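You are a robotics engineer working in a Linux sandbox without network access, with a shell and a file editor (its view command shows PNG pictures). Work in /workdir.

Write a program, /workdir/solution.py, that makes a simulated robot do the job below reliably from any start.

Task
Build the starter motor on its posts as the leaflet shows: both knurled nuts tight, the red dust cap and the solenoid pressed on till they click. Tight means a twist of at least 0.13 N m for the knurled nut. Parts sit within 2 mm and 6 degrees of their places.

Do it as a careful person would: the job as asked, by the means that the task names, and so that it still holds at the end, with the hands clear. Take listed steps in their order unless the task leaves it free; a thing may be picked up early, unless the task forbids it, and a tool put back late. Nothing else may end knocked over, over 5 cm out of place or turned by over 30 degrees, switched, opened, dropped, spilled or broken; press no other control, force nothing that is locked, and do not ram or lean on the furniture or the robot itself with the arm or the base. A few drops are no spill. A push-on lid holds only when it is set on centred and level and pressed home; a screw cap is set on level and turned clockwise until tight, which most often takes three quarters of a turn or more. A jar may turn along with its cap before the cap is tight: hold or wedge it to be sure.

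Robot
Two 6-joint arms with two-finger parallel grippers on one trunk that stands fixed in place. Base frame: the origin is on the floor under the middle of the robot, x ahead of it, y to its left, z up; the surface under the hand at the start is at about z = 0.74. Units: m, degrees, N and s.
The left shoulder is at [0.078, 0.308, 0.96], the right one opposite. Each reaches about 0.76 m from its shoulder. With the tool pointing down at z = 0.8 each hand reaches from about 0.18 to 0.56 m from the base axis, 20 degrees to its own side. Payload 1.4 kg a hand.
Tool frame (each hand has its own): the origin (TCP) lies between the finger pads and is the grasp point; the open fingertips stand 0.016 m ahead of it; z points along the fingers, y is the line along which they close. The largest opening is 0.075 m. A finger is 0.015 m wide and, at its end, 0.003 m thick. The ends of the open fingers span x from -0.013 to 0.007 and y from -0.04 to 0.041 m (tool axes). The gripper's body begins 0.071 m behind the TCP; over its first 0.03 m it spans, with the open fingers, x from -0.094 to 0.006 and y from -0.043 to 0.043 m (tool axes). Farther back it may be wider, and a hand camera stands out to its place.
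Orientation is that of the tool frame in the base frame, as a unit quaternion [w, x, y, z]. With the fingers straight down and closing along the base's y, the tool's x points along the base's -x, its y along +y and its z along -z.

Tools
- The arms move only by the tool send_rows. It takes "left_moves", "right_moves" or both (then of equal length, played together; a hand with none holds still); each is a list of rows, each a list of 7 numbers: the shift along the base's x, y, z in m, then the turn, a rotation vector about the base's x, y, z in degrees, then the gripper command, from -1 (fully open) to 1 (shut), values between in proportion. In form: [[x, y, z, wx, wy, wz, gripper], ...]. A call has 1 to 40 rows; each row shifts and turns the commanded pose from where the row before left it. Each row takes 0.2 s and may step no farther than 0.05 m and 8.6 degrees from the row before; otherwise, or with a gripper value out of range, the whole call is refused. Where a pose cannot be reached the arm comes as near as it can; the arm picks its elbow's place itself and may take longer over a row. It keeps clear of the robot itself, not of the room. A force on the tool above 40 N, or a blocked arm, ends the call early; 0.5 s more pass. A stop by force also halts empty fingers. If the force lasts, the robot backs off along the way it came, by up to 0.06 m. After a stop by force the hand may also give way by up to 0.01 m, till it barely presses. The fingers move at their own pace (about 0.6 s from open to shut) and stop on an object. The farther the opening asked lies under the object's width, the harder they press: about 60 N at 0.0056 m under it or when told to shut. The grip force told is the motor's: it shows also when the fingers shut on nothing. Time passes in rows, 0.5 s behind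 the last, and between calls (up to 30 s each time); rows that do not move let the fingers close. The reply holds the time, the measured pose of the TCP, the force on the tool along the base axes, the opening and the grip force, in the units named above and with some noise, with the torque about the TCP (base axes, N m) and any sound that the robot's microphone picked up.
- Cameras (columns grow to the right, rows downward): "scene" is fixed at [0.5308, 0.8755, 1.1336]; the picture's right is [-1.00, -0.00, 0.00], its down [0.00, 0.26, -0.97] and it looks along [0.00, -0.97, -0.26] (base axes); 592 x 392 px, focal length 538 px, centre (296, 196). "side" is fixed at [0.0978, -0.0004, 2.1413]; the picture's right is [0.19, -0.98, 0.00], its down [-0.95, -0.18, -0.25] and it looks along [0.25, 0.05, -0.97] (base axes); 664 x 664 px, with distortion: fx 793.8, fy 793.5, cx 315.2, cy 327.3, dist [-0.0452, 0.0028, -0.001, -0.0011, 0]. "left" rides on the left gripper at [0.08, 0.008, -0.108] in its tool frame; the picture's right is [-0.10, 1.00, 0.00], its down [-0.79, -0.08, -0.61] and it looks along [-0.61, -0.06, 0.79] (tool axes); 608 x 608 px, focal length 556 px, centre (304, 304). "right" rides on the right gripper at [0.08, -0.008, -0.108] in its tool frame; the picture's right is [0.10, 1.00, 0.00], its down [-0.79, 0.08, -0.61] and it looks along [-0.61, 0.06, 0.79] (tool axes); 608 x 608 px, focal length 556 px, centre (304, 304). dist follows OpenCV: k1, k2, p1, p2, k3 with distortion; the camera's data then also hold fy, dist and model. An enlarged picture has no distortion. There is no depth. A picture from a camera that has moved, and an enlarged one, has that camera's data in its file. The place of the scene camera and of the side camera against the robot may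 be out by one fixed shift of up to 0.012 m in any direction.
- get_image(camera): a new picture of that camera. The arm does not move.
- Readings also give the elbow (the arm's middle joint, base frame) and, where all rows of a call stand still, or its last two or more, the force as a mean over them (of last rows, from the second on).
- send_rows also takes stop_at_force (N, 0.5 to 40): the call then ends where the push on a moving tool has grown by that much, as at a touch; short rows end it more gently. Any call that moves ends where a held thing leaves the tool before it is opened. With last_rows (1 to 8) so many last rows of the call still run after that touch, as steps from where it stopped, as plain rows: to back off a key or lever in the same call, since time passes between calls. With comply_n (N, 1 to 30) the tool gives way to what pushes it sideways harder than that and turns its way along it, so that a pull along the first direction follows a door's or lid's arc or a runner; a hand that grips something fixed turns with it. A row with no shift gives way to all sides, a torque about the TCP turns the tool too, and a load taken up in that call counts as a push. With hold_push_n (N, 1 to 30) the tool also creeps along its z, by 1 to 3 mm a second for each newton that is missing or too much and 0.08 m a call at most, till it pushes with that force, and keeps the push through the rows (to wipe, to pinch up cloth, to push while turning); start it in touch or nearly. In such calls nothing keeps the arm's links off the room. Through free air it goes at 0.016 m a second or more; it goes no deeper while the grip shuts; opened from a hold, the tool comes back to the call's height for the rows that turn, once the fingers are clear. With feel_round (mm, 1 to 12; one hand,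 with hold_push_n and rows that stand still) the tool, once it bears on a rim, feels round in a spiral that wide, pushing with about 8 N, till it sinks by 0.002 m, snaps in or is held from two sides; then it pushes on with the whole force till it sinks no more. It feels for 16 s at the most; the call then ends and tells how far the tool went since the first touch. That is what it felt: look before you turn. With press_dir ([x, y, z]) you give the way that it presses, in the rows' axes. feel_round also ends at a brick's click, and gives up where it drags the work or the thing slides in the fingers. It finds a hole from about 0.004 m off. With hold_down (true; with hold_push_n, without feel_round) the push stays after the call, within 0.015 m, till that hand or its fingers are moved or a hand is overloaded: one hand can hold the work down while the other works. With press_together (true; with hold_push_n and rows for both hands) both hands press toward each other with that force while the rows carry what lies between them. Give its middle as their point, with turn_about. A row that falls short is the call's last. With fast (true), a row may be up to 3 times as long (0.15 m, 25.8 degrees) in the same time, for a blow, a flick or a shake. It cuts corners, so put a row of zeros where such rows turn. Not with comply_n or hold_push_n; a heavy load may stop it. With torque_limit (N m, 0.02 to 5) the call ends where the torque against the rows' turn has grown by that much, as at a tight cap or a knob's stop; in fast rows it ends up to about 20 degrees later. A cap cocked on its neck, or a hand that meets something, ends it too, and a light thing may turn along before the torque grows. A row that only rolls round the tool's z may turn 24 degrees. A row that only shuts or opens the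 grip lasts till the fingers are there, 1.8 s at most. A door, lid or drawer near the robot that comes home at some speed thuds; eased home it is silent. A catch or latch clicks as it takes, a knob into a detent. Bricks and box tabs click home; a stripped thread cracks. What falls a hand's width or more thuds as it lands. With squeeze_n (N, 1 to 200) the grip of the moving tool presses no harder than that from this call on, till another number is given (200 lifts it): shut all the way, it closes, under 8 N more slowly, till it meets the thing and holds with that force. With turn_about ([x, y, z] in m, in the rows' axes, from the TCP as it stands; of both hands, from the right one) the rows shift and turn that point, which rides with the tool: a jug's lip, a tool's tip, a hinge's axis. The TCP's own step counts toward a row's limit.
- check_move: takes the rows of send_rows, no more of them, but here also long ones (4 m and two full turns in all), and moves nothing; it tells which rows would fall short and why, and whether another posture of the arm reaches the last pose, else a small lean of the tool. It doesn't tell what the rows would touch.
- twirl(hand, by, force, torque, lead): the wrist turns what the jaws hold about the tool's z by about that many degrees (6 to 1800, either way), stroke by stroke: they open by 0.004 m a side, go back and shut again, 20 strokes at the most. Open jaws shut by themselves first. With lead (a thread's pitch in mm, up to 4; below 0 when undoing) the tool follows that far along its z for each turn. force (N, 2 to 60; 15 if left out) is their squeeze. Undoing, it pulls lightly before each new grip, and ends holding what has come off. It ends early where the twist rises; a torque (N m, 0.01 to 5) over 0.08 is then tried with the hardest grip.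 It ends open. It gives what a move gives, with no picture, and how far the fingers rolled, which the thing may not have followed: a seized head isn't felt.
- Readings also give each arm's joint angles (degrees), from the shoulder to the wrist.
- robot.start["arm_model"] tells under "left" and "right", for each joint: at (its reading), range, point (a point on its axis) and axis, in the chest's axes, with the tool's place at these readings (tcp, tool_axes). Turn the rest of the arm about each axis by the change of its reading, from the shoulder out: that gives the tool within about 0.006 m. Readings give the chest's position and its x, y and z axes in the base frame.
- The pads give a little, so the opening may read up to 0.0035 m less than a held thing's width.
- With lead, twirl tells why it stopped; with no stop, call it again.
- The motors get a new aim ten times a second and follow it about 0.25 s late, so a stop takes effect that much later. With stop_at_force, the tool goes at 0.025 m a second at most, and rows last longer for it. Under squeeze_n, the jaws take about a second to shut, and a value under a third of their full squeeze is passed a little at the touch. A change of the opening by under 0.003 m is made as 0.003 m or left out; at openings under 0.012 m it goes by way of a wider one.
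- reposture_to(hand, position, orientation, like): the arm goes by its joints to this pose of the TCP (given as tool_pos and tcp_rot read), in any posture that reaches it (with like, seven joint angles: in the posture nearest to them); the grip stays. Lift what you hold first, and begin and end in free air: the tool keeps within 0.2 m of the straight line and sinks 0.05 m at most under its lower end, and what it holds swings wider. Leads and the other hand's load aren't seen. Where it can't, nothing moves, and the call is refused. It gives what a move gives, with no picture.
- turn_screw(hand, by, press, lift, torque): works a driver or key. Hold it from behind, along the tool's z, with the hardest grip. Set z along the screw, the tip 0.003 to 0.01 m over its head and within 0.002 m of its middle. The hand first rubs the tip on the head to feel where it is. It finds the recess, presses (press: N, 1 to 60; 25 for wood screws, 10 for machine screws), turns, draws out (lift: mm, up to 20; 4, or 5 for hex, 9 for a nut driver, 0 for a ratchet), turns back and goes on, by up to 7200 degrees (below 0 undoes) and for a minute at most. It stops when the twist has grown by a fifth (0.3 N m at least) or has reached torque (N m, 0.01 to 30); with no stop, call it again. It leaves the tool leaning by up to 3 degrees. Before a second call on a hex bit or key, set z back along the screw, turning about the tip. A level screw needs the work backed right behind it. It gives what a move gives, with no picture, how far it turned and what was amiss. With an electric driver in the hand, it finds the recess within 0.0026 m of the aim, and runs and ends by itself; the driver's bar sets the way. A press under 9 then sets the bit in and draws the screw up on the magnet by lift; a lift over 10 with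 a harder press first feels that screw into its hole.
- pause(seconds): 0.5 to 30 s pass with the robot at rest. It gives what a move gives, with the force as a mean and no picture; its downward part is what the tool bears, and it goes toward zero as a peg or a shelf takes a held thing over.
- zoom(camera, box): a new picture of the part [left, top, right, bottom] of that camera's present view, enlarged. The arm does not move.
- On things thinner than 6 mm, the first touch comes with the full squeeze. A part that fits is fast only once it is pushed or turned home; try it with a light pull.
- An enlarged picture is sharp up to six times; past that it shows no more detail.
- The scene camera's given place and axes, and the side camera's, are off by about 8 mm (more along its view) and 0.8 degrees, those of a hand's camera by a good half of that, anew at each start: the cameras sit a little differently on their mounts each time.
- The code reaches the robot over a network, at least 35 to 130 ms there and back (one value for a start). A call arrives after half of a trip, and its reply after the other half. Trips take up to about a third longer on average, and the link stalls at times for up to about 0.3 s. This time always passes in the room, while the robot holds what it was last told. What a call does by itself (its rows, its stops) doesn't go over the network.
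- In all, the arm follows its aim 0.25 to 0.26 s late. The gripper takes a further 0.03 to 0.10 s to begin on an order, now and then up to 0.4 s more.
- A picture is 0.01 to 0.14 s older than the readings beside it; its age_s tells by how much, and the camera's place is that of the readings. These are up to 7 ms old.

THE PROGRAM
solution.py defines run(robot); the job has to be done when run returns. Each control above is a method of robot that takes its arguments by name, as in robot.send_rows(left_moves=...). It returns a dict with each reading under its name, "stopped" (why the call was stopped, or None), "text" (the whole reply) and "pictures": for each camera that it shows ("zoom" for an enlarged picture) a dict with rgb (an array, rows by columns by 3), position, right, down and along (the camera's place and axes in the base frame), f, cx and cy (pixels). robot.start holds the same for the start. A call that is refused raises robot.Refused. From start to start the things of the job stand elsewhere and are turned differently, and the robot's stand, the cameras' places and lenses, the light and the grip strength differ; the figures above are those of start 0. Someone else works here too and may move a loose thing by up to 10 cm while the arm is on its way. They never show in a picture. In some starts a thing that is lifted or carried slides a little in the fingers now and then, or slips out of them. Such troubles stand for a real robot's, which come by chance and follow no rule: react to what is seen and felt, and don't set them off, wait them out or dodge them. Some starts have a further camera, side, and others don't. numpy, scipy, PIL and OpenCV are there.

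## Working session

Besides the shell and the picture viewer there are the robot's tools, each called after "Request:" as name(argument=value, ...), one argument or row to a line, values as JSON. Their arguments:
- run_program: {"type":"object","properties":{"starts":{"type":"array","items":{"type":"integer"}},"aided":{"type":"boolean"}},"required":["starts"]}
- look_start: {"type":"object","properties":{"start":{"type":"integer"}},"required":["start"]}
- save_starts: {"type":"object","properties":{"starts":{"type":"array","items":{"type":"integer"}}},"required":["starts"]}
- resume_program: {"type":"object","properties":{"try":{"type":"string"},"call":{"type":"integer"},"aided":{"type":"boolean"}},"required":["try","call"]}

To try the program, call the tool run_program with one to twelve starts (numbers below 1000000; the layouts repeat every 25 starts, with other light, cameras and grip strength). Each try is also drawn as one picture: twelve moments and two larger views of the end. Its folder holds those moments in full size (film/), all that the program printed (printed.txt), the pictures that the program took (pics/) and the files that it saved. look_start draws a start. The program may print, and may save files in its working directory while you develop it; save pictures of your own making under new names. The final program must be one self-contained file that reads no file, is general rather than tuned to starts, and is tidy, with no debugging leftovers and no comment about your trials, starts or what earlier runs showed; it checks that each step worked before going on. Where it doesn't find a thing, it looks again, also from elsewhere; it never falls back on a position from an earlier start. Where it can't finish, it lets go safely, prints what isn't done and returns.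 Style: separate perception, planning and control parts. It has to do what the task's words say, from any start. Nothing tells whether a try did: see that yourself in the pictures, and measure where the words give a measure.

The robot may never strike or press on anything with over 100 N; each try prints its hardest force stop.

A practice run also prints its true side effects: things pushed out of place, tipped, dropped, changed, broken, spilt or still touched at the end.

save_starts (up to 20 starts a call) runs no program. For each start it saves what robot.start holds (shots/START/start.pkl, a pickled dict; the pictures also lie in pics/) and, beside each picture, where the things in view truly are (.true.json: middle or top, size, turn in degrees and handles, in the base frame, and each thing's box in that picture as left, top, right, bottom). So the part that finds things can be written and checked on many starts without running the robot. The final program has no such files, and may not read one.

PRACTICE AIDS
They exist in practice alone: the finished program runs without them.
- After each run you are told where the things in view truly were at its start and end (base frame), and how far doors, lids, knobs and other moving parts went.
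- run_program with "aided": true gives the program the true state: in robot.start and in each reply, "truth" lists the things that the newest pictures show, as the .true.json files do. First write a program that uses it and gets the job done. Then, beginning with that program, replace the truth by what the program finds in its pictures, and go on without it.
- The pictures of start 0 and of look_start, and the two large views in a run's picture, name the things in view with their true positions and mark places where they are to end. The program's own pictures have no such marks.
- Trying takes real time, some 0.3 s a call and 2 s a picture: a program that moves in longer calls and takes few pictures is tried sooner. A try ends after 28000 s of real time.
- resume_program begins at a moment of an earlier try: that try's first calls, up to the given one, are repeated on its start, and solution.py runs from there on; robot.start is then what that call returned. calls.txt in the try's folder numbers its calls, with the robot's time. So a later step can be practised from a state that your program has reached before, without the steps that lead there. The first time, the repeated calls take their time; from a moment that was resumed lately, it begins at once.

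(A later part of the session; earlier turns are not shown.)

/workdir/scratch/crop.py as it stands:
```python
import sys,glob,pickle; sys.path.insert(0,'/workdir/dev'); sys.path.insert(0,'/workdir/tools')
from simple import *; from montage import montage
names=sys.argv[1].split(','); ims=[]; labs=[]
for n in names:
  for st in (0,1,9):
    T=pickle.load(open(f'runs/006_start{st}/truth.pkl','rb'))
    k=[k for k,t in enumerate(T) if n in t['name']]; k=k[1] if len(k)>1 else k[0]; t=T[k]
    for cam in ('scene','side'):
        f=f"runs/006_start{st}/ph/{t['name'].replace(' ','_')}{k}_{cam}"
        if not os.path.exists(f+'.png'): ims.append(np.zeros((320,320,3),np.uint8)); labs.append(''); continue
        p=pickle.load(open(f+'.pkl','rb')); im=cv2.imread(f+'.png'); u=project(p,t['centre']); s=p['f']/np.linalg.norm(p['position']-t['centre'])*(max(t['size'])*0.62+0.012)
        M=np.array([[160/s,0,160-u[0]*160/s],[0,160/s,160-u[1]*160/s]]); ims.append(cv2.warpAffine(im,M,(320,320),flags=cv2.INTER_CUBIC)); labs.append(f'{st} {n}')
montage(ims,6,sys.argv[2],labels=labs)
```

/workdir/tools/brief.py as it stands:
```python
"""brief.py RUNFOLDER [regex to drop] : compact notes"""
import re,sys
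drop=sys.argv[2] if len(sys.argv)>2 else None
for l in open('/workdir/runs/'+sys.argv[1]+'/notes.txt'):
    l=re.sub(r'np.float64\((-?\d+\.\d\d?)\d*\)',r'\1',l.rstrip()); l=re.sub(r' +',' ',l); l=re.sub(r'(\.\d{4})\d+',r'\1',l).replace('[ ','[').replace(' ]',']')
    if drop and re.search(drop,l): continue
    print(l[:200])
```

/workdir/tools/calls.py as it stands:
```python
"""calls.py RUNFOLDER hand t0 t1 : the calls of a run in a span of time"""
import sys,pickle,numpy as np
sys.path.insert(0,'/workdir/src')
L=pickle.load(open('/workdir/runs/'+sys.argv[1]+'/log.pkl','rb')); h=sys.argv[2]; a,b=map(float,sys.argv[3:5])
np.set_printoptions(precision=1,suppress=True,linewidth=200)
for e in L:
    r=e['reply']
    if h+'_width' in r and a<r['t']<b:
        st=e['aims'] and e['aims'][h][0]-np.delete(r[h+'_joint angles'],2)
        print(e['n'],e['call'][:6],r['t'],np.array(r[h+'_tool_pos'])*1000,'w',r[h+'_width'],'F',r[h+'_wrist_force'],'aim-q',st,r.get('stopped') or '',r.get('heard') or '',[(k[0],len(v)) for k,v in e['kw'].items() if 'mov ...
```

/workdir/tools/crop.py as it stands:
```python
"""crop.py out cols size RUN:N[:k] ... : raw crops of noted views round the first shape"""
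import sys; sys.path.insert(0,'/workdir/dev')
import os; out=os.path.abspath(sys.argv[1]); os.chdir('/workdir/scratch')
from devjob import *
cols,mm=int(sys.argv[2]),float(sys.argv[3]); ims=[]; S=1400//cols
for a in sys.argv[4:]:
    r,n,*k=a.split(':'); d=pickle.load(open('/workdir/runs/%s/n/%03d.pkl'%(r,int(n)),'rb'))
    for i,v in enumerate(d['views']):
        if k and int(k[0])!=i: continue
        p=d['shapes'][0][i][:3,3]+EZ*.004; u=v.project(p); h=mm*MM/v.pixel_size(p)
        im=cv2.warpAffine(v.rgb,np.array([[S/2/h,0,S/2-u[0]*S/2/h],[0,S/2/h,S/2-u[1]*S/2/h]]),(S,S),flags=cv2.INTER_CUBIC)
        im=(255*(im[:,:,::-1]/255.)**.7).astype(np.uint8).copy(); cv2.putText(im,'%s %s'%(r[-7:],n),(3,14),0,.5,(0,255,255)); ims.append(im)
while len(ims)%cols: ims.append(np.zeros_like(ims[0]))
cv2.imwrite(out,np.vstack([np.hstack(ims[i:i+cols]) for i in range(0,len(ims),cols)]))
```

View /workdir/scratch/v1.png

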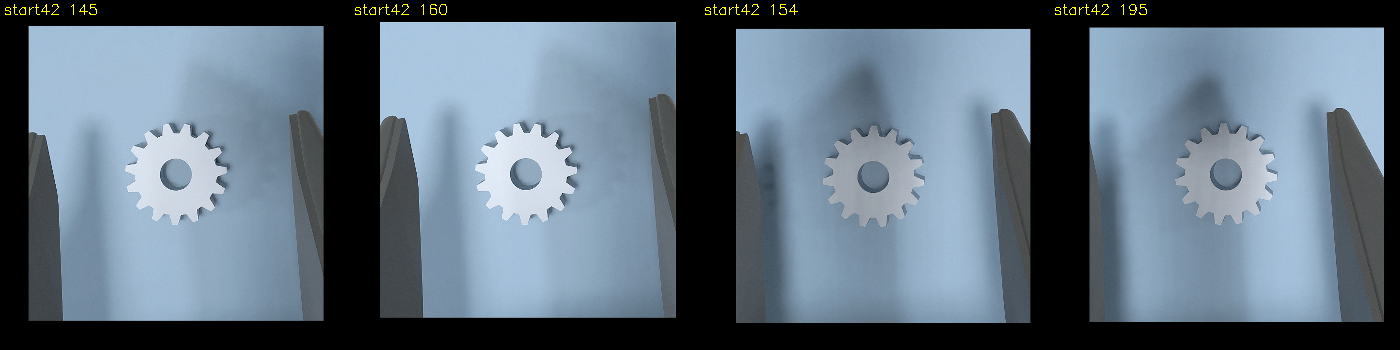

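```bash
cd /workdir && cat src/l_survey.py src/mm_scout.py
```

```text
from k_sight import *

CELL = 2.5 * MM
LEAST_CREDIT, CLEAR_CREDIT = 0.3, 0.52
# Parts are looked for in this order. Those of one tier may look alike, and compete for what is seen.
TIERS = ([FRAME], [ARMATURE, CAP], [SOLENOID, RING, BRUSH_PLATE], [BRACKET, COVER, PINION], [CARRIER, PLUNGER, FORK],
         [NUT, PLANET, SPRING])
KEY_PAINTS = {kind: kind.shape.paints[:1] for kind in KINDS} | {ARMATURE: ["copper"], PINION: ["brass", "dark"], SOLENOID: ["brass", "black"]}


def board_from_afar(view):
    """The middle of the board as a fixed camera shows it."""
    xs, ys = np.meshgrid(np.arange(0.1, 0.8, 0.004), np.arange(-0.45, 0.5, 0.004), indexing="ij")
    points = np.dstack([xs, ys, 0 * xs + TABLE_HEIGHT + BOARD_THICKNESS])
    pixels = view.project(points).astype(np.float32)
    top = cv2.remap(view.rgb, pixels[..., 0], pixels[..., 1], cv2.INTER_LINEAR).astype(float) + 10
    blue = ((top[..., 2] / top[..., 0] > 1.25) & (top[..., 1] > 55)).astype(np.float32)
    cover = cv2.GaussianBlur(cv2.blur(blue, (137, 75), borderType=cv2.BORDER_CONSTANT), (0, 0), 3)
    return points.reshape(-1, 3)[cover.argmax()]


def housing_from_afar(view):
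    starts, near = [], board_from_afar(view)
    for yaw in range(0, 360, 10):
        T = pose(turn(EZ, yaw), near)
        merit, shift = slide_search(HOUSING, T, view, 70, grain=1.5, most=200)
        starts.append((merit, slid(T, view, shift, apply(T, HOUSING.middle))))
    starts.sort(key=lambda start: -start[0])
    return max((fit_pose(HOUSING, T, [view], stiffness(40, (1, 1, 8)), slack=5) for _, T in starts[:4]),
               key=lambda fit: fit.score)


def coverage(view, points, bodies):
    """How well a view shows what is at some points, from 0 to 1."""
    shown = cv2.erode(open_map(view, bodies), np.ones((25, 25), np.uint8), borderValue=0)
    return look_up(shown, view, points) * np.minimum(0.45 / np.linalg.norm(points - view.eye, axis=-1), 1) ** 2


def find_table(views, world):
    """The corners of the stretch of the table on which parts can lie: from its near edge to the leaflet's foot."""
    xs, ys = np.meshgrid(np.arange(0.05, 0.85, CELL), np.arange(-0.55, 0.55, 4 * CELL), indexing="ij")
    points = np.dstack([xs, ys, 0 * xs + world.board_top - BOARD_THICKNESS])
    shown = [look_up(open_map(view, []), view, points) for view in views]
    ground = sum(free * look_up(paint_map(view, paint), view, points) for view, free in zip(views, shown) for paint in ("board", "wood"))
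    edge = xs[((ground - 0.3 * sum(shown)) / (sum(shown) + 0.1)).sum(1).cumsum().argmin(), 0]
    return np.array([(min(edge, world.board[0] - BOARD_HALF[0]) - 0.01, world.board[1] - 0.49), world.board + (0.3, 0.49)])


def find_leaflet(views, world):
    """The pose of the leaflet, which leans on its stand behind the board."""
    foot = pose(world.bench[:3, :3], [*world.board, world.board_top - BOARD_THICKNESS])
    shifts = np.array(list(itertools.product(np.arange(0.15, 0.36, 0.007), np.arange(-0.15, 0.15, 0.007), [0])))
    a, b, _, d = LEAFLET.solids[0].top
    across, up = (grid.ravel() for grid in np.meshgrid(np.linspace(-0.14, 1.14, 20), np.linspace(-0.15, 0.9, 12)))
    points = apply(foot, a + np.outer(across, b - a) + np.outer(up, d - a) + shifts[:, None])
    signs = np.where((across > 0) & (across < 1) & (up > 0), 1, -1)
    votes = sum(look_up(open_map(view, world.motor()), view, points)
                * (look_up(cv2.dilate(paint_map(view, "white"), np.ones((5, 5), np.uint8)), view, points) - 0.5) @ signs for view in views)
    start = shifted(foot, foot[:3, :3] @ shifts[votes.argmax()])
    return fit_pose(LEAFLET, start, views, stiffness((10, 10, 1), (0.2, 1.5, 3)), world.motor(), 8, np.zeros(3)).T


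class Evidence:
    """How far some views agree that each cell of a space above the table holds the key paint of a kind."""

    def __init__(self, kind, views, masks, area, table):
        self.corner = np.r_[area[0], table - 3 * CELL]
        self.size = np.r_[(area[1] - area[0]) / CELL, (2 * kind.shape.radius + BOARD_THICKNESS) / CELL + 6].astype(int)
        sums = np.zeros((*self.size[::-1], 2), np.float32)
        for view, mask in zip(views, masks):
            image = np.max([paint_map(view, paint) for paint in KEY_PAINTS[kind]], 0)
            image = cv2.blur(np.dstack([np.minimum(image, mask), mask]), (2, 2), anchor=(0, 0))
            lens = np.array([[view.f, 0, view.centre[0] - SHRINK], [0, view.f, view.centre[1] - SHRINK], [0, 0, SHRINK]])
            projection = lens @ inv(view.camera)[:3] @ pose(np.eye(3) * CELL, self.corner)
            for k, layer in enumerate(sums):
                layer += cv2.warpPerspective(image, np.c_[projection[:, :2], projection[:, 2:] @ [k, 1]], tuple(self.size[:2].tolist()),
                                             flags=cv2.WARP_INVERSE_MAP | cv2.INTER_NEAREST)
        self.cells = np.ascontiguousarray((sums[..., 0] / (sums[..., 1] + 100)).T)

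    def at(self, middles, offsets):
        """For each of some middles the mean evidence at some offsets from it."""
        cells = ((middles[:, None] - self.corner + offsets) / CELL + 0.5).astype(np.int32)
        return self.cells.take(np.ravel_multi_index(cells.T, self.size, mode="clip")).mean(0)

    def spots(self, world, reach):
        """Places on the table within some reach of which there is something, but for those behind the leaflet's foot."""
        found = cv2.dilate((self.cells[:, :, 3:].max(2) > 0.45).astype(np.uint8), np.ones((2 * int(reach / CELL) + 1,) * 2, np.uint8))
        spots = np.argwhere(found) * CELL + self.corner[:2]
        x, y, _ = apply(inv(world.leaflet), np.c_[spots, spots[:, 0]]).T
        return spots[(x < 0) | (np.abs(y) > 0.215)]


def attitudes(kind):
    """The ways in which a part can rest on level ground, but for turns that hardly show."""
    turns = range(0, kind.period, 15) if kind in (FORK, BRACKET, BRUSH_PLATE) else [0]
    ways = [turn(EZ, a) @ turn(EY, tilt) for tilt in ([0] if kind.flips else [0, 180]) for a in turns]
    if kind.lying_tilt:
        ways += [turn(EZ, a) @ turn(EY, kind.lying_tilt) for a in range(0, 180 if kind.flips else 360, 10 if kind.height > 50 * MM else 20)]
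    return ways


def rest_heights(world, shape, R, spots):
    """The height of a shape's middle when it is let down, turned by R, on the table, and on the board at some spots."""
    axes = world.bench[:3, :3]
    points = (shape.skin - shape.middle) @ R.T @ axes
    points = points[np.argsort(points[:, 2])]
    points = points[points[:, 2] < points[0, 2] + BOARD_THICKNESS + 3 * MM]
    points = points[np.sort(np.unique(np.floor(points[:, :2] / (4 * MM)) @ [1, 999], return_index=True)[1])]
    local = (spots - world.board) @ axes[:2, :2]
    over = np.ones((len(spots), len(points)), bool)
    for k in (0, 1):
        places, rows = np.unique(np.round(local[:, k] / MM), return_inverse=True)
        over &= (np.abs(places[:, None] * MM + points[:, k]) < BOARD_HALF[k] - MM)[rows]
    return world.board_top - BOARD_THICKNESS - points[0, 2], over.any(1) * (world.board_top - points[over.argmax(1), 2])


def resting_places(world, kind, spots):
    """Attitudes of a part, each with the places of its middle at which it could rest so: level, or off the board's edge."""
    local = (spots - world.board) @ world.bench[:2, :2]
    for R in attitudes(kind):
        table, board = rest_heights(world, kind.shape, R, spots)
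        yield R, np.c_[spots, np.maximum(table, board)][world.on_board(spots, 5 * MM) | (board < table + 4 * MM)]
        for axis, side in itertools.product((0, 1), (-1, 1)):
            outward, beyond = world.bench[:3, axis] * side, local[:, axis] * side - BOARD_HALF[axis]
            near = spots[(beyond > -4 * MM) & (beyond < kind.shape.radius) & (np.abs(local[:, 1 - axis]) < BOARD_HALF[1 - axis] + 10 * MM)]
            if len(near) and (R[2, 2] > 0.9 and kind.stands or R[2, 2] < -0.9 and not kind.period or abs(R[:, 2] @ outward) > 0.3):
                for leaning in (turn(cross(EZ, outward), tilt) @ R for tilt in (13, 20, 28, 38)):
                    table, board = rest_heights(world, kind.shape, leaning, near)
                    yield leaning, np.c_[near, np.maximum(table, board)][np.abs(board - table + MM) < 3 * MM]


@functools.lru_cache(256)
def telling_points(kind, up):
    """Points, from its middle, at which a part shows its key paint when a direction of it is up, and points round those."""
    shape = Shape([solid for solid in kind.shape.solids if getattr(solid, "paint", None) in KEY_PAINTS[kind]])
    inside, outside = shape.bulk(), shape.bulk(3.0, 6.0)
    if KEY_PAINTS[kind][0] in ("steel", "copper", "brown"):
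        inside = shape.bulk(-2.0, 0.0, 600)
        inside = inside[np.isinf(kind.shape.cast(shape.middle + up, inside + np.array(up) * 3 * MM)[0])]
        outside = outside[np.argsort(np.linalg.norm(outside[:, None] - inside, axis=2).min(1))[:100]]
    return [np.random.default_rng(0).permutation(points)[:40] - kind.shape.middle for points in (inside, outside)]


def likely_places(world, kind, evidence, count):
    """Yields the places where a part would fill the evidence best, each with the ways in which it could lie there.

    A way is an attitude, places for the part's middle, and how well it would fill the evidence at each."""
    shape, ways = kind.shape, []
    for R, middles in resting_places(world, kind, evidence.spots(world, shape.radius / 3)):
        inside, outside = (points @ R.T for points in telling_points(kind, tuple(R[2].round())))
        for some, least in ((3, 0.12), (9, 0.25)):
            middles = middles[evidence.at(middles, inside[:some]) > least]
        if len(middles):
            ways.append((R, middles, evidence.at(middles, inside) - 0.85 * evidence.at(middles, outside)))
    for _ in range(count if ways else 0):
        _, middles, merits = max(ways, key=lambda way: way[2].max())
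        middle, best, here = middles[merits.argmax()], merits.max(), []
        if best < 0.06:
            return
        for R, middles, merits in ways:
            distances = np.linalg.norm(middles - middle, axis=1)
            near = (distances < 0.4 * shape.radius + 4 * MM) & (merits > 0.4 * best - 0.05)
            if near.any():
                here.append((R, middles[near], merits[near]))
            merits[distances < 0.8 * shape.radius] = -1
        yield sorted(here, key=lambda way: -way[2].max() - 0.1 * (way[0][2, 2] > 0.999))[:30]


def way_poses(shape, R, middles):
    poses = np.tile(pose(R), (len(middles), 1, 1))
    poses[:, :3, 3] = middles - R @ shape.middle
    return poses


def likeliest_ways(shape, ways, views, occluders, count=5):
    """Those poses among some ways of lying whose edges some views bear out best, and how well they do."""
    starts = []
    for R, middles, merits in ways:
        poses = way_poses(shape, R, middles)
        edges = [seen_edges(shape, poses[merits.argmax()], view, occluders, 80) for view in views]
        borne = sum(pose_merits(shape, poses, view, some, 1.6) for view, some in zip(views, edges))
        merits = borne / (sum(len(some[0]) for some in edges) + 20) + 0.25 * merits
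        starts.append((merits.max(), poses[merits.argmax()]))
    starts.sort(key=lambda start: -start[0])
    return starts[0][0], [T for _, T in starts[:count] + [start for start in starts[count:] if start[1][2, 2] > 0.999][:2]]


def best_views(shape, T, views, masks, count=3):
    """Those views that show the most of a shape, from different sides."""
    points, middle = apply(T, shape.bulk(count=50)), apply(T, shape.middle)
    shares = np.array([look_up(mask, view, points).mean() for view, mask in zip(views, masks)])
    merits = shares ** 2 / np.sqrt([view.pixel_size(middle) for view in views])
    lines = np.array([unit(view.eye - middle) for view in views])
    chosen = []
    while len(chosen) < count and shares[merits.argmax()] > 0.3 and merits.max() > 0:
        chosen.append(merits.argmax())
        merits *= np.clip(0.5 + np.linalg.norm(lines - lines[chosen[-1]], axis=1), 0, 1)
        merits[chosen[-1]] = 0
    return [views[k] for k in chosen]


def other_ways(kind, T):
    """Poses that differ from one only in ways that hardly show: turned about the axis, or end for end."""
    turns = spins(wrap(np.arange(0, kind.period, 12), kind.period)) if kind.period and kind is not FORK else np.eye(4)[None]
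    return T @ (np.concatenate([turns, end_for_end(kind) @ turns]) if kind in (NUT, CAP, RING) else turns)


def refined(kind, T, views, occluders, prior):
    """The best fit of a part among the ways in which it may lie where it was found. The way given wins a close call."""
    if kind is FRAME:
        return fit_part(kind, T, views, prior, occluders, 1.5)
    given, *others = other_ways(kind, T)
    if len(others) > 3:
        others.sort(key=lambda T: -support(kind, fit_pose(kind.shape, T, views, prior, occluders, 0.3, most=250), views, occluders))
    fits = [fit_pose(kind.shape, T, views, prior, occluders, 1.5) for T in [given, *others[:3]]]
    return max(fits, key=lambda fit: support(kind, fit, views, occluders) * (1.03 if fit is fits[0] else 1))


def painted(kind, fit, views, occluders):
    shares = [paint_share(kind, T, [view], occluders) for view, T in zip(views, fit.seen_at)]
    return np.average(shares, weights=fit.counts + 1e-6)


def support(kind, fit, views, occluders):
    """How much speaks for one fit of a part against others. Parts seldom lie upside down."""
    return (fit.score - 0.25) * math.sqrt(fit.count) * painted(kind, fit, views, occluders) * (1 - 0.06 * (fit.T[2, 2] < -0.7))


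def credit_for(kind, fit, views, occluders):
    """How well both the edges and the colours of some views bear out a part at a fitted pose."""
    return fit.score * min(painted(kind, fit, views, occluders) / 0.7, 1) * min(fit.count / 60, 1)


def grounded(world, kind, T):
    """A fitted pose made level and set on the ground, where it is nearly so."""
    middle, axis = apply(T, kind.shape.middle), T[:3, 2]
    tilt = min((0, kind.lying_tilt, 180), key=lambda tilt: abs(tilt - angle_between(axis, EZ)))
    if abs(tilt - angle_between(axis, EZ)) < 3 + 0.04 / kind.shape.radius:
        T = turned_about(T, aligning(axis, turn(EZ, yaw_of(axis)) @ turn(EY, tilt)[:, 2]), middle)
    drop = middle[2] - np.maximum(*rest_heights(world, kind.shape, T[:3, :3], middle[None, :2]))[0]
    return shifted(T, -EZ * drop * (abs(drop) < 4 * MM))


def candidates(world, kind, count, views, masks, area, breadth):
    """The likeliest things of a kind that some views show in an area, each with its credit as its score."""
    evidence = Evidence(kind, views, masks, area, world.board_top - BOARD_THICKNESS)
    shape, occluders, prior, places, things = kind.shape, world.bodies(), stiffness((4, 4, 1), (6, 6, 15)), [], []
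    for ways in likely_places(world, kind, evidence, 4 * (count + breadth)):
        poses = [way_poses(shape, R, middles)[merits.argmax()] for R, middles, merits in ways[:4]]
        near = best_views(shape, poses[0], views, masks)
        if near and any(least_paint_share(kind, T, near, occluders) > 0.15 for T in poses):
            places.append((*likeliest_ways(shape, ways, near, occluders), near))
        if len(places) == count + breadth:
            break
    for merit, starts, near in sorted(places, key=lambda place: -place[0])[:count + breadth // 2]:
        if sum(thing.score > 0.62 for thing in things) < count + (kind in TIERS[-1]):
            fit = max((fit_pose(shape, T, near, prior, occluders, 2.5, most=200) for T in starts),
                      key=lambda fit: support(kind, fit, near, occluders))
            if credit_for(kind, fit, near, occluders) > 0.7 * LEAST_CREDIT:
                fit = refined(kind, fit.T, near, occluders, prior)
                things.append(Thing(kind, grounded(world, kind, fit.T), credit_for(kind, fit, near, occluders)))
            note("candidate", kind=kind.name, merit=round(merit, 2), credit=round(credit_for(kind, fit, near, occluders), 2), at=apply(fit.T, kind.shape.middle) / MM, fit=fit)
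    return things


def is_certain(thing, sure, views, world):
    """Whether a part that has been found needs no closer look."""
    if thing.kind is FRAME:
        occluders = world.bodies(without=thing)
        if not label_turn(fit_pose(FRAME.shape, thing.T, views, stiffness(1, 1), occluders, 1.0), views, occluders)[2]:
            return False
    return thing.score > sure + 0.15 * (thing.T[2, 2] < -0.5 and not thing.kind.flips)


def overlap(a, b):
    """The larger share of either of two bodies that lies within the other's hull."""
    return max((p[0].hull_distance(apply(inv(p[1]) @ q[1], q[0].bulk(count=50))) < 0).mean() for p, q in ((a, b), (b, a)))


def find_things(world, wanted, views, area, breadth=5):
    """Adds to the world those of some kinds of things that the views show in an area. Returns the kinds not found."""
    wanted = list(wanted)
    for tier in TIERS:
        known = [body for body in world.bodies() if body[0] is not LEAFLET]
        masks = [open_map(view, known) for view in views] if set(tier) & set(wanted) else None
        found = [thing for kind in tier if kind in wanted
                 for thing in candidates(world, kind, wanted.count(kind), views, masks, area, breadth)]
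        for thing in sorted(found, key=lambda thing: -thing.score):
            least = CLEAR_CREDIT if world.is_doubted(thing) else LEAST_CREDIT
            if thing.kind in wanted and thing.score > least and all(overlap(thing.body, rival.body) < 0.25 for rival in world.loose):
                wanted.remove(thing.kind)
                world.loose.append(thing)
    return wanted
from m_mover import *

CEILING = Shape([box(-300, 450, -500, 500, 100, 130, "black")])


class Scout:
    """Looks over the table from above: to calibrate the arms, and to find parts."""

    def __init__(self, job):
        self.rig, self.sight, self.mover, self.world = job.rig, job.sight, job.mover, job.world
        self.calibration, self.views, self.hand, self.table = job.calibration, [], HANDS[1], None
        self.chance = np.random.default_rng(0)

    def look_at(self, point, radius=0.0, steep=0.85):
        """Adds a view of a point, enlarged to a radius if one is given, from a side from which none has seen it yet."""
        earlier = [unit(point - view.eye) for view in self.views if view.shows(view.project(point), 60)]

        def preference(lines):
            length = np.linalg.norm(lines, axis=1)
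            lines = lines / length[:, None]
            repeats = sum(np.exp(-np.square(lines - line).sum(1) / 0.2) for line in earlier)
            return 3 * np.abs(lines[:, 2] + steep) + 8 * np.abs(length - 0.38) + repeats * (1.5 if radius else 0.4)

        hands = sorted(HANDS, key=lambda hand: -SIDE[hand] * point[1] - 0.05 * (hand == self.hand))
        return any(self.go_and_look(hand, point, (0.34, 0.38, 0.42, 0.47), preference, radius) for hand in hands)

    def go_and_look(self, hand, point, distances, preference, radius=0.0):
        """Takes a picture of a point, keeping the hands above whatever may stand on the table unseen."""
        self.world.unseen = [(CEILING, self.world.bench)]
        try:
            self.mover.park(other(hand))
            if not self.mover.look_from(hand, point[None], distances, preference, self.world.motor()):
                return False
        except Lost:
            raise
        except Stuck:
            return False
        finally:
            self.world.unseen = []
        self.hand = hand
        self.views.append(self.sight.picture(hand, point if radius else None, radius))
        return True

    def tour(self, area, count):
        """Adds views of an area, each of the stretch that has been seen the least. Yields them as they are taken."""
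        xs, ys = np.meshgrid(*(np.arange(a, b, 0.02) for a, b in area.T), indexing="ij")
        cells = np.dstack([xs, ys, 0 * xs + self.world.board_top])
        tried = np.zeros(xs.shape)
        for _ in range(count):
            seen = sum(coverage(view, cells, self.world.motor()) for view in self.views) + tried
            wants = cv2.GaussianBlur(0.35 ** seen, (0, 0), 3.5, borderType=cv2.BORDER_CONSTANT)
            wants *= (1 + 0.5 * (ys * SIDE[self.hand] > 0)) * self.chance.uniform(0.9, 1.1, xs.shape)
            point = cells.reshape(-1, 3)[wants.argmax()]
            tried += 0.5 * (np.linalg.norm(cells - point, axis=2) < 0.1)
            if self.look_at(point):
                yield self.views[-1]

    def calibrate(self, scene):
        """Learns where the hands truly are against the bench, from views of the housing and the board."""
        sight, calibration = self.sight, self.calibration
        calibration.guess_bench(housing_from_afar(scene).T)
        self.world.bench = calibration.bench()
        for hand in HANDS:
            sight.learn_fingers(hand, sight.lenses[hand])
        for hand in HANDS:
            views, found = [], 0
            for azimuth, elevation in ((-10, 55), (-60, 70), (-35, 40), (10, 70), (-70, 50), (-30, 60)):
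                wanted = 0.3 * (heading(azimuth * SIDE[hand]) * math.cos(math.radians(elevation)) - EZ * math.sin(math.radians(elevation)))
                if found < 3 and self.go_and_look(hand, apply(self.world.bench, [0, -0.015, 0.07]), (0.3, 0.34),
                                                  lambda lines: np.linalg.norm(lines - wanted, axis=1) * 15):
                    views.append(self.views[-1])
                    sight.learn_fingers(hand, views[-1])
                    found += sight.learn_housing(views[-1])
                    self.world.bench = calibration.bench()
            if found < 2:
                raise Stuck("the housing can't be made out")
            sight.balances[hand] = balance_of(views)
            for view in views:
                view.balance = sight.balances[hand]
                sight.learn_board(view)

    def survey(self, kinds):
        """Looks over the whole table, calibrating on as it goes, and finds the leaflet and some kinds of parts."""
        world, sight = self.world, self.sight
        for view in self.tour(world.board + np.array([(-0.25, -0.44), (0.3, 0.44)]), 13):
            sight.learn_housing(view)
            sight.learn_board(view)
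            world.bench = self.calibration.bench()
        for view in self.views:
            sight.place(view)
        world.leaflet, self.table = find_leaflet(self.views, world), find_table(self.views, world)
        self.find(kinds, self.table)

    def find(self, kinds, area):
        """Finds some kinds of parts in an area, with more views where they are missing or in doubt. Tells whether it did."""
        world, known = self.world, list(self.world.loose)
        for sure in (0.62, 0.48, 0):
            kinds = find_things(world, kinds, self.views, area)
            doubtful = [thing for thing in world.loose if thing not in known and sure and not is_certain(thing, sure, self.views, world)]
            note("found", missing=[kind.name for kind in kinds], doubtful=[(thing.kind.name, round(thing.score, 2)) for thing in doubtful])
            if kinds and sure:
                list(self.tour(area, 3))
            for thing in doubtful:
                for _ in range(2):
                    self.look_at(thing.middle, thing.kind.shape.radius + 30 * MM, 0.7)
                world.loose.remove(thing)
                kinds.append(thing.kind)
            known = list(world.loose)
        self.views = []
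        return not kinds

    def search(self, kind, near):
        """Looks for a lost part: first near a point if one is given, then all over the table."""
        for hand in HANDS:
            self.mover.rise(hand)
        areas = [] if near is None else [(np.clip(near[:2] + [[-0.14], [0.14]], *self.table), 3)]
        for area, count in areas + [(self.table, 10)]:
            list(self.tour(area - [[0.04, 0], [0, 0]], count))
            if self.find([kind], area):
                return
        self.world.doubted = []
        raise Stuck(f"the {kind.name} can't be found")
```

```bash
cd /workdir && python3 tools/brief.py 041_start39 | sed -n '/STEP s4/,$p' | grep -v "candidate\| miss miss" | sed -e 's/anchors.*moved/mv/' -e 's/ n \[[0-9 ]*\]//' | cut -c1-120 | awk 'NR<=30 || NR>75' | head -150
```

```text
STEP s4 call 190 t 362 real 729 in calls 428 cpu 83 MB 343
118 362.0 == kind planet gear hand left cost 4.3 tilt -25.0 lift 0.01 direct True
119 377.9 locate score [0.76] moved [-0.67 2.58 0.17 0.47 -0.01 9.42] paint 0.78
120 382.1 touch before -0.1770 error -0.1978 strain [-0.17 0.62 0.33 -0.21 0.03 -0.51]
121 390.9 at grip miss [-1.09 1.68 0.59 -0.75 0.25 -0.38]
122 392.9 shut width 0.0148 miss [-0.36 0.35 1.96 -0.92 0.14 -0.41]
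123 404.9 load score [0.73 0.63] mv [-0.33 -1.31 -1. -0.26 0.02 0.42]
124 404.9 TROUBLE trouble the planet gear lies too deep in the hand
125 409.7 == kind planet gear hand left cost 1.1 tilt -25.0 lift 0.0 direct False
126 429.1 set over 0.5127 strain [-0.1 0.64 0. -0.52 0.12 0.]
127 431.4 == kind planet gear hand left cost 4.4 tilt -30.0 lift 0.01 direct True
128 438.2 locate score [0.84] moved [-0.13 1.14 0.26 0.44 0.41 0.21] paint 0.84
129 442.6 touch before -0.6274 error -0.5879 strain [0.02 0.51 0.35 -0.89 -0.07 0.1]
130 446.0 at grip miss [-0.64 0.37 -0.27 -0.13 0.15 -0.13]
131 448.1 shut width 0.0146 miss [0.69 0.06 1.6 -0.24 -0.15 -0.13]
132 464.6 load score [0.79 0.72] mv [-0.08 0.31 -1.52 0.08 -0.05 -0.17]
134 468.4 load score [0.79 0.73] mv [-0.02 0.01 0. -0.15 0.02 -0.3]
136 470.5 swing foot [1.01 -0.68 73.95] strain [-0.1 0.24 -0.16 0.42 0.08 -0.11]
137 471.5 swing foot [-0.85 -0.35 70.94] strain [-0.1 -0.02 -0.16 0.18 0.09 -0.11]
138 472.6 load score [0.76 0.71] mv [0.01 0.01 0.01 0.19 -0.2 0.05]
140 474.7 load score [0.72 0.73] mv [0.02 -0.04 0.05 -0.19 0.19 0.08]
142 476.7 swing foot [-0.15 0.41 69.95] strain [0.08 0.35 -0.01 0.21 -0.07 -0.13]
143 477.8 swing foot [-0.01 0.44 69.74] strain [0.01 0.51 -0.02 0.28 -0.09 -0.12]
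144 477.8 load score [0.71 0.72] mv [0.12 0.14 0.05 0.66 -0.4 -0.31]
145 477.8 caught? foot [0.43 0.53 70.4] tilt 1.4654 last 68.8894
146 480.4 load score [0.75 0.74] mv [0.02 -0.01 -0.05 0. -0.18 0.02]
148 483.6 load score [0.75 0.72] mv [0.01 -0.05 -0.02 -0.38 0.12 -0.07]
150 485.7 swing foot [-0.03 -0.59 70.09] strain [0.03 0.28 0.15 -0.04 0.15 0.17]
151 486.8 swing foot [0. -0.46 70.08] strain [0.05 0.49 0.11 -0.01 0.16 0.14]
152 486.8 load score [0.76 0.74] mv [0. 0.03 0.03 0.11 -0.02 -0.09]
215 568.5 swing foot [1.08 0.02 70.28] strain [0.04 0.29 -0.08 0.13 0.02 -0.07]
216 569.6 swing foot [1.22 0.08 70.25] strain [0.05 0.5 -0.11 0.19 0.02 -0.07]
217 570.6 load score [0.7 0.75] mv [-0.04 0.01 -0.09 0.07 0.09 -0.04]
219 572.7 swing foot [0.19 0.29 70.35] strain [0.04 0.35 -0.19 0.22 0.05 -0.06]
220 573.7 swing foot [-0.07 0.41 69.99] strain [0.04 0.55 -0.26 0.26 0.04 -0.05]
221 573.7 load score [0.67 0.7] mv [-0.01 0.01 0.04 0.06 0.09 -0.08]
222 573.7 caught? foot [0.31 0.29 70.49] tilt 1.3191 last 68.8663
223 576.8 load score [0.73 0.7] mv [-0.06 -0.07 -0.01 -0.34 0.27 0.08]
225 583.5 load score [0.78 0.73] mv [0.02 0.07 -0.05 0.35 0.05 -0.11]
227 587.8 load score [0.78 0.71] mv [0.04 -0. 0.02 -0.12 -0.4 -0.33]
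229 589.7 swing foot [-0.21 -0.61 70.09] strain [-0.01 0.26 0.05 -0.16 0.16 0.04]
230 590.8 swing foot [-0.08 -0.29 70.] strain [0.03 0.46 0.04 -0.16 0.13 0.01]
231 590.8 load score [0.8 0.69] mv [0.01 -0.04 0.08 0.15 -0.14 -0.12]
232 590.8 caught? foot [0.02 -0.61 70.45] tilt 0.7499 last 68.9463
233 593.9 load score [0.76 0.7] mv [-0.06 -0.02 -0.03 -0.14 0.41 0.07]
235 596.9 load score [0.7 0.73] mv [0.09 0.01 -0.09 -0.4 -0.41 -0.31]
237 599.9 load score [0.74 0.7] mv [-0. -0.08 0. -0.22 0. -0.07]
239 602.1 swing foot [0.85 -0.79 72.09] strain [0.06 0.53 -0.18 0.09 0.22 0.2]
240 602.1 load score [0.74 0.69] mv [-0.01 0.02 0.1 0.42 0.04 -0.01]
242 606.6 load score [0.79 0.7] mv [-0.05 0.06 -0.09 0.32 0.46 -0.01]
244 608.7 swing foot [-0.31 0.82 70.12] strain [0.04 0.38 -0.07 0.02 -0.05 0.21]
245 609.7 swing foot [-0.33 0.83 69.95] strain [0.04 0.57 -0.07 0.03 -0.05 0.21]
246 609.7 load score [0.83 0.74] mv [0.06 0.02 0.02 0.2 -0.29 -0.23]
247 609.7 caught? foot [-0.01 0.77 70.22] tilt 1.0539 last 68.8161
248 612.2 load score [0.81 0.71] mv [-0.07 -0.02 -0.03 -0.19 0.27 0.13]
250 615.6 load score [0.73 0.74] mv [0.06 -0.05 -0. -0.19 -0.11 -0.19]
252 617.6 swing foot [0. -0.18 70.06] strain [0.03 0.27 -0.15 0.11 0.05 -0.05]
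253 618.7 swing foot [-0.24 -0.49 69.95] strain [0.08 0.37 -0.05 -0.01 0.18 0.02]
254 619.7 swing foot [-0.4 -0.74 69.86] strain [0.04 0.57 -0.1 0.04 0.18 -0.07]
255 619.7 load score [0.75 0.71] mv [-0.06 0.02 0.11 0.25 0.03 -0.1]
256 619.7 caught? foot [-0. -0.47 70.6] tilt 1.4529 last 68.8675
257 619.7 TROUBLE trouble the planet gear does not catch its pin
258 625.8 == kind planet gear hand left cost 2.3 tilt -30.0 lift 0.01 direct True
259 649.0 load score [0.8 0.6] mv [0.04 0.12 -0.4 -0.23 0.03 17.27]
261 652.0 load score [0.8 0.55] mv [-0.05 -0.11 -0.09 -0.57 0.56 0.12]
263 654.0 swing foot [-0.6 0.56 72.23] strain [-0.16 0.02 -0.02 -0.04 -0.06 -0.12]
264 654.0 load score [0.77 0.61] mv [0.04 0. -0.08 -0.05 -0.07 -0.01]
266 657.2 load score [0.81 0.46] mv [0.01 -0.05 -0.06 -0.2 -0.15 -0.09]
268 659.2 swing foot [-0.1 0.56 69.53] strain [-0.13 0.52 -0.56 0.43 -0.06 0.03]
269 659.2 load score [0.83 0.55] mv [0.02 0.12 0.11 1.09 -0.39 0.1]
270 659.2 caught? foot [0.04 0.55 70.19] tilt 0.4303 last 68.3329
271 662.1 load score [0.79 0.6] mv [0.03 -0.04 -0.14 -0.55 0.01 0.12]
273 664.2 load score [0.79 0.57] mv [-0.09 -0.1 0.1 -0.48 0.57 -0.19]
275 666.2 swing foot [0.75 -0.89 71.26] strain [-0.03 0.61 -0. -0.02 0.04 -0.05]
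276 666.2 load score [0.79 0.49] mv [0. 0.05 0.04 0.15 -0.01 -0.02]
278 666.2 load score [0.8 0.47] mv [-0.02 0.01 -0.04 0.13 0.03 0.07]
280 666.2 load score [0.8 0.47] mv [-0.02 -0.03 0.01 -0.24 0.24 -0.06]
282 666.2 load score [0.81 0.49] mv [-0.01 -0.02 -0. -0.12 0.08 0.05]
284 666.2 load score [0.82 0.52] mv [-0. -0.01 -0.05 -0.11 0.13 -0.05]
286 666.2 load score [0.82 0.51] mv [-0. 0.02 -0.01 0.16 -0.09 -0.02]
288 666.2 load score [0.82 0.47] mv [-0. -0.03 -0.01 -0.17 -0.03 0.06]
290 666.2 load score [0.82 0.5] mv [0.02 -0. -0.03 -0.12 -0.01 -0.04]
292 666.2 load score [0.82 0.48] mv [-0. 0. 0.01 0.07 -0.05 -0.02]
294 666.2 load score [0.82 0.51] mv [0.04 -0.01 0.02 -0.1 -0.23 -0.03]
296 666.2 load score [0.83 0.47] mv [-0. -0.03 -0.01 -0.18 0.02 -0.04]
298 680.2 load score [0.79 0.47] mv [-0.11 -0.16 -0.18 -0.81 0.64 -0.04]
300 682.3 swing foot [0.69 -1.02 71.43] strain [0.06 0.64 -0.3 0.2 0.11 0.07]
301 682.3 load score [0.81 0.49] mv [-0.13 -0.11 0.03 -0.93 0.88 -0.]
303 689.6 load score [0.84 0.47] mv [-0.05 -0.02 0.3 -0.34 0.41 -0.06]
305 696.0 load score [0.84 0.53] mv [0.04 0.03 0.11 0.31 0.12 -0.08]
307 702.6 swing foot [0.5 -0.76 71.83] strain [-0.12 0.54 0.19 0.88 0.07 0.01]
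308 702.6 load score [0.83 0.54] mv [0. 0.01 0.25 0.03 0.25 -0.09]
310 702.6 TROUBLE trouble the planet gear does not catch its pin
311 708.1 == kind planet gear hand left cost 1.3 tilt -30.0 lift 0.0 direct False
312 721.5 blocked strain [1.69 0.13 0.31 0.43 0.15 0.]
313 721.5 TROUBLE trouble the hand has met something
314 724.8 == kind planet gear hand left cost 1.4 tilt -30.0 lift 0.0 direct False
315 740.9 set over 1.0731 strain [0.14 0.56 0.29 -0.99 0.43 0.18]
316 743.3 == kind planet gear hand left cost 5.1 tilt -30.0 lift 0.01 direct True
317 752.8 locate score [0.81] moved [-0.49 1. 0.26 0.43 0.43 0.21] paint 0.84
318 757.3 touch before -0.5649 error -0.6517 strain [0.11 0.63 0.08 -0.76 0.02 -0.07]
319 765.1 at grip miss [0.05 0.13 0.01 -0.66 -0.5 -0.74]
320 767.3 shut width 0.0137 miss [0.3 0.48 -0.33 -0.69 -0.53 -0.94]
321 785.7 load score [0.79 0.46] mv [0.4 -1.03 -0.26 1.71 -0.45 14.74]
323 791.7 blocked strain [-0.17 0.75 0.24 0.64 3.74 0.04]
324 791.7 TROUBLE trouble the hand has met something
325 796.0 == kind planet gear hand left cost 3.0 tilt -30.0 lift 0.01 direct True
326 818.9 load score [0.64 0.46] mv [0.09 -0.33 -0.05 -0.82 0.18 -0.02]
328 826.4 load score [0.68 0.23] mv [-0. -0.01 0.39 -0.3 0.49 -0.48]
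330 828.4 load score [0.66 0.18] mv [-0.11 -0.21 -0.08 -1.24 0.73 -0.2]
332 830.5 swing foot [0.4 0.11 75.82] strain [-0.13 0.38 -0.05 -0.31 -0.69 -0.26]
333 831.6 swing foot [1.01 0.91 75.12] strain [-0.13 0.48 -0.03 -0.26 -1.09 -0.27]
334 832.6 load score [0.69 0.19] mv [0.08 0.2 -0.1 0.54 -0.03 -0.23]
336 834.6 swing foot [0.42 0.26 75.84] strain [0.04 0.44 0.46 -0.61 -0.59 -0.17]
337 835.7 swing foot [-0.38 2.54 74.99] strain [0.07 0.4 0.59 -1.19 -0.93 -0.09]
338 836.7 swing foot [-1.02 3.67 74.35] strain [0.1 0.39 0.79 -1.63 -1. -0.16]
339 837.8 swing foot [-1.08 3.8 74.17] strain [0.11 0.6 0.73 -1.59 -1. -0.15]
340 838.8 load score [0.65 0.18] mv [-0.08 0.04 -0.11 0.82 -0.36 0.24]
342 842.5 load score [0.66 0.2] mv [0.08 0.01 0.36 -0.3 0.02 -0.08]
344 844.7 swing foot [0.36 -0.04 75.76] strain [0.1 0.58 0.28 -0. -0.26 -0.16]
345 844.7 load score [0.66 0.2] mv [0.01 -0.07 0.39 -0.29 0.17 0.]
347 844.7 load score [0.67 0.22] mv [0.02 0.03 0.02 -0.06 0.01 -0.02]
349 844.7 load score [0.68 0.19] mv [-0.02 -0.01 -0.29 0.15 -0.04 0.04]
351 852.7 load score [0.67 0.4] mv [0.05 -0.01 0.21 0.1 -0.09 -0.03]
353 854.6 swing foot [1.92 -0.48 76.47] strain [0.16 0.65 0.19 -0.45 -0.85 -0.13]
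354 854.6 load score [0.69 0.3] mv [0.02 0. -0.32 0.11 -0.24 0.05]
356 861.0 load score [0.68 0.31] mv [0.05 0.05 0.3 0.32 -0.12 0.34]
358 863.0 swing foot [0.95 0.19 76.24] strain [0.06 0.24 0.63 -0.92 -1.4 -0.01]
359 864.0 swing foot [1.15 0.25 76.22] strain [0.08 0.67 0.56 -0.8 -1.41 -0.]
360 864.0 load score [0.67 0.31] mv [-0.03 -0.06 0.26 0.01 0.14 -0.12]
362 868.2 load score [0.67 0.33] mv [-0. 0.01 0.04 -0.02 0.12 -0.01]
363 868.2 TROUBLE trouble the planet gear lies too deep in the hand
364 873.8 == kind planet gear hand left cost 1.3 tilt -30.0 lift 0.0 direct False
365 892.5 set over 1.4229 strain [-0.05 0.58 0.4 -0.6 0.71 0.02]
366 894.8 == kind planet gear hand left cost 5.8 tilt -30.0 lift 0.01 direct True
367 907.0 locate score [0.85] moved [-0.16 0.18 0.29 0.42 0.27 21.24] paint 0.85
368 907.0 TROUBLE trouble the planet gear lies otherwise than was planned for
GAVE UP the planet gear could not be put in its place ['fit the planet gear']
STEP end call 621 t 917 real 2803 in calls 2201 cpu 219 MB 343
```

```bash
cd /workdir && python3 tools/crop.py scratch/v1.png 4 28 041_start39:144 041_start39:255 041_start39:269 041_start39:296 041_start39:308 041_start39:321; python3 tools/calls.py 041_start39 left 655 730 | cut -c1-170
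```

```text
436 send_r 656.0 [440.4  99.6 846.3] w 0.014 F [0.8, -0.7, 1.3] aim-q [-0.   0.5  0.  -0.2  0.4  0.1]   [('l', 2)]
437 send_r 657.2 [440.2 100.1 847.2] w 0.014 F [2.8, -3.2, -1.5] aim-q [-0.  -0.7  0.  -0.1  0.3  0. ]   [('l', 3)]
440 send_r 659.2 [439.7 101.2 845.4] w 0.0137 F [-1.5, 1.7, 1.4] aim-q [-0.   1.1 -0.4  0.1  0.2  0. ]   [('l', 2)]
443 send_r 662.1 [439.3 102.4 846.7] w 0.0137 F [0.3, -0.3, -1.0] aim-q [-0.1 -0.8 -0.6  0.1  0.2  0. ]   [('l', 2)]
446 send_r 664.2 [440.7 100.3 849.3] w 0.0137 F [0.9, -1.2, -0.9] aim-q [-0.1 -0.7 -0.4  0.  -0.2 -0.2]   [('l', 2)]
449 send_r 666.2 [440.8 100.2 847.1] w 0.0137 F [-0.2, 0.2, 1.0] aim-q [-0.1  1.2 -0.4  0.2 -0.2 -0.2]   [('l', 2)]
472 send_r 678.1 [440.8 100.7 848.4] w 0.0137 F [-0.5, -0.6, -1.5] aim-q [-0.1 -0.8 -0.2 -0.2 -0.2 -0.4]   [('l', 2)]
473 send_r 679.1 [442.2  98.9 849.2] w 0.0137 F [0.8, -0.8, -0.9] aim-q [-0.1 -0.8  0.1 -0.4 -0.1 -0.5]   [('l', 2)]
474 send_r 680.2 [441.4 100.1 848.1] w 0.0137 F [0.9, -0.7, -1.1] aim-q [-0.1 -0.5 -0.2 -0.  -0.1 -0.4]   [('l', 2)]
477 send_r 682.3 [441.3 100.7 847.2] w 0.0137 F [-3.4, 3.3, 1.4] aim-q [-0.   1.3 -0.2 -0.  -0.1 -0.3]   [('l', 2)]
480 send_r 684.5 [440.6  99.7 847.4] w 0.0137 F [-1.6, 0.8, 1.8] aim-q [ 0.   1.   0.4 -0.1  0.5 -0. ]   [('l', 3)]
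481 send_r 685.8 [440.5  99.7 847.3] w 0.0137 F [0.8, 0.1, 2.5] aim-q [0.  1.  0.3 0.1 0.3 0.3]   [('l', 3)]
482 send_r 687.1 [440.5 100.2 847.2] w 0.0137 F [-1.4, 1.6, 2.6] aim-q [0.  1.  0.3 0.2 0.3 0.4]   [('l', 3)]
483 send_r 688.3 [440.4 100.4 847.1] w 0.0137 F [-2.3, 2.7, 1.9] aim-q [ 0.   0.9  0.3  0.2 -0.1  0.1]   [('l', 3)]
484 send_r 689.6 [440.1  99.6 847.2] w 0.0137 F [1.0, -0.4, 2.0] aim-q [ 0.   0.8  0.2  0.3  0.  -0.2]   [('l', 3)]
487 send_r 691.5 [440.1  99.8 847.2] w 0.0137 F [0.9, -1.4, 1.7] aim-q [ 0.   0.8  0.2  0.4  0.2 -0.2]   [('l', 2)]
488 send_r 692.6 [440.3 100.  847.2] w 0.0137 F [-0.8, 0.7, 1.8] aim-q [ 0.   0.7  0.2  0.5  0.2 -0.3]   [('l', 2)]
489 send_r 693.7 [440.2 100.  847.2] w 0.0137 F [-0.2, 0.6, 1.6] aim-q [ 0.   0.7  0.2  0.6  0.2 -0.3]   [('l', 2)]
490 send_r 694.7 [440.2 100.  847.2] w 0.0137 F [-0.5, 0.8, 1.3] aim-q [ 0.   0.7  0.2  0.7  0.2 -0.3]   [('l', 2)]
491 send_r 696.0 [440.  100.  847.2] w 0.0137 F [-0.2, 0.9, 2.1] aim-q [0.  0.7 0.2 0.7 0.2 0.5]   [('l', 3)]
494 send_r 698.1 [440.  100.1 847.2] w 0.0137 F [-0.4, 0.4, 0.7] aim-q [0.  0.7 0.2 0.8 0.3 0.5]   [('l', 2)]
495 send_r 699.1 [440.  100.2 847.2] w 0.0137 F [-1.3, 2.7, 0.6] aim-q [0.  0.6 0.2 1.  0.2 0.3]   [('l', 2)]
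496 send_r 700.3 [439.9 100.  847.3] w 0.0137 F [0.4, 1.2, -0.1] aim-q [-0.1  0.6  0.1  1.1  0.2 -0.3]   [('l', 2)]
497 send_r 701.5 [439.7 100.3 847.3] w 0.0137 F [-1.2, 2.2, 0.8] aim-q [-0.1  0.6  0.2  1.1  0.2  0.3]   [('l', 3)]
498 send_r 702.6 [439.7 100.3 847. ] w 0.0137 F [1.5, -1.1, 2.1] aim-q [-0.1  1.3  0.3  1.   0.2  0.3]   [('l', 2)]
501 send_r 704.8 [439.6 101.1 853.6] w 0.0137 F [0.8, -1.6, -2.5] aim-q [-0.2 -1.6 -0.1  0.6  0.6 -0.4]   [('l', 3)]
502 send_r 708.1 [439.5 103.6 943.2] w 0.0137 F [0.1, 0.0, -1.4] aim-q [-0.2 -0.7 -0.8  0.6  0.5 -0.5]   [('l', 13)]
503 send_r 718.2 [371.  273.  827.6] w 0.0137 F [1.2, 2.6, 9.1] aim-q [ 1.2  3.9  2.6  1.2 -0.3 -0.1]   [('l', 17)]
504 send_r 720.2 [353.5 282.1 783.9] w 0.0137 F [1.0, 3.1, 3.2] aim-q [ 1.4  1.3  0.6  0.6 -0.1 -0.3]   [('l', 7)]
505 send_r 721.5 [351.7 283.  782.8] w 0.0137 F [0.7, 3.9, 3.7] aim-q [ 1.7  1.1  0.7  0.8 -0.  -0.3]   [('l', 3)]
506 send_r 722.6 [350.6 282.9 782.4] w 0.0137 F [3.3, 1.5, -0.1] aim-q [ 1.1 -0.6  0.6  0.7 -0.2 -0.1]   [('l', 2)]
507 send_r 724.8 [366.7 271.3 825.5] w 0.0137 F [1.0, 0.5, -1.6] aim-q [ 0.5 -1.2 -0.3 -0.3 -0.2 -0.1]   [('l', 8)]
```

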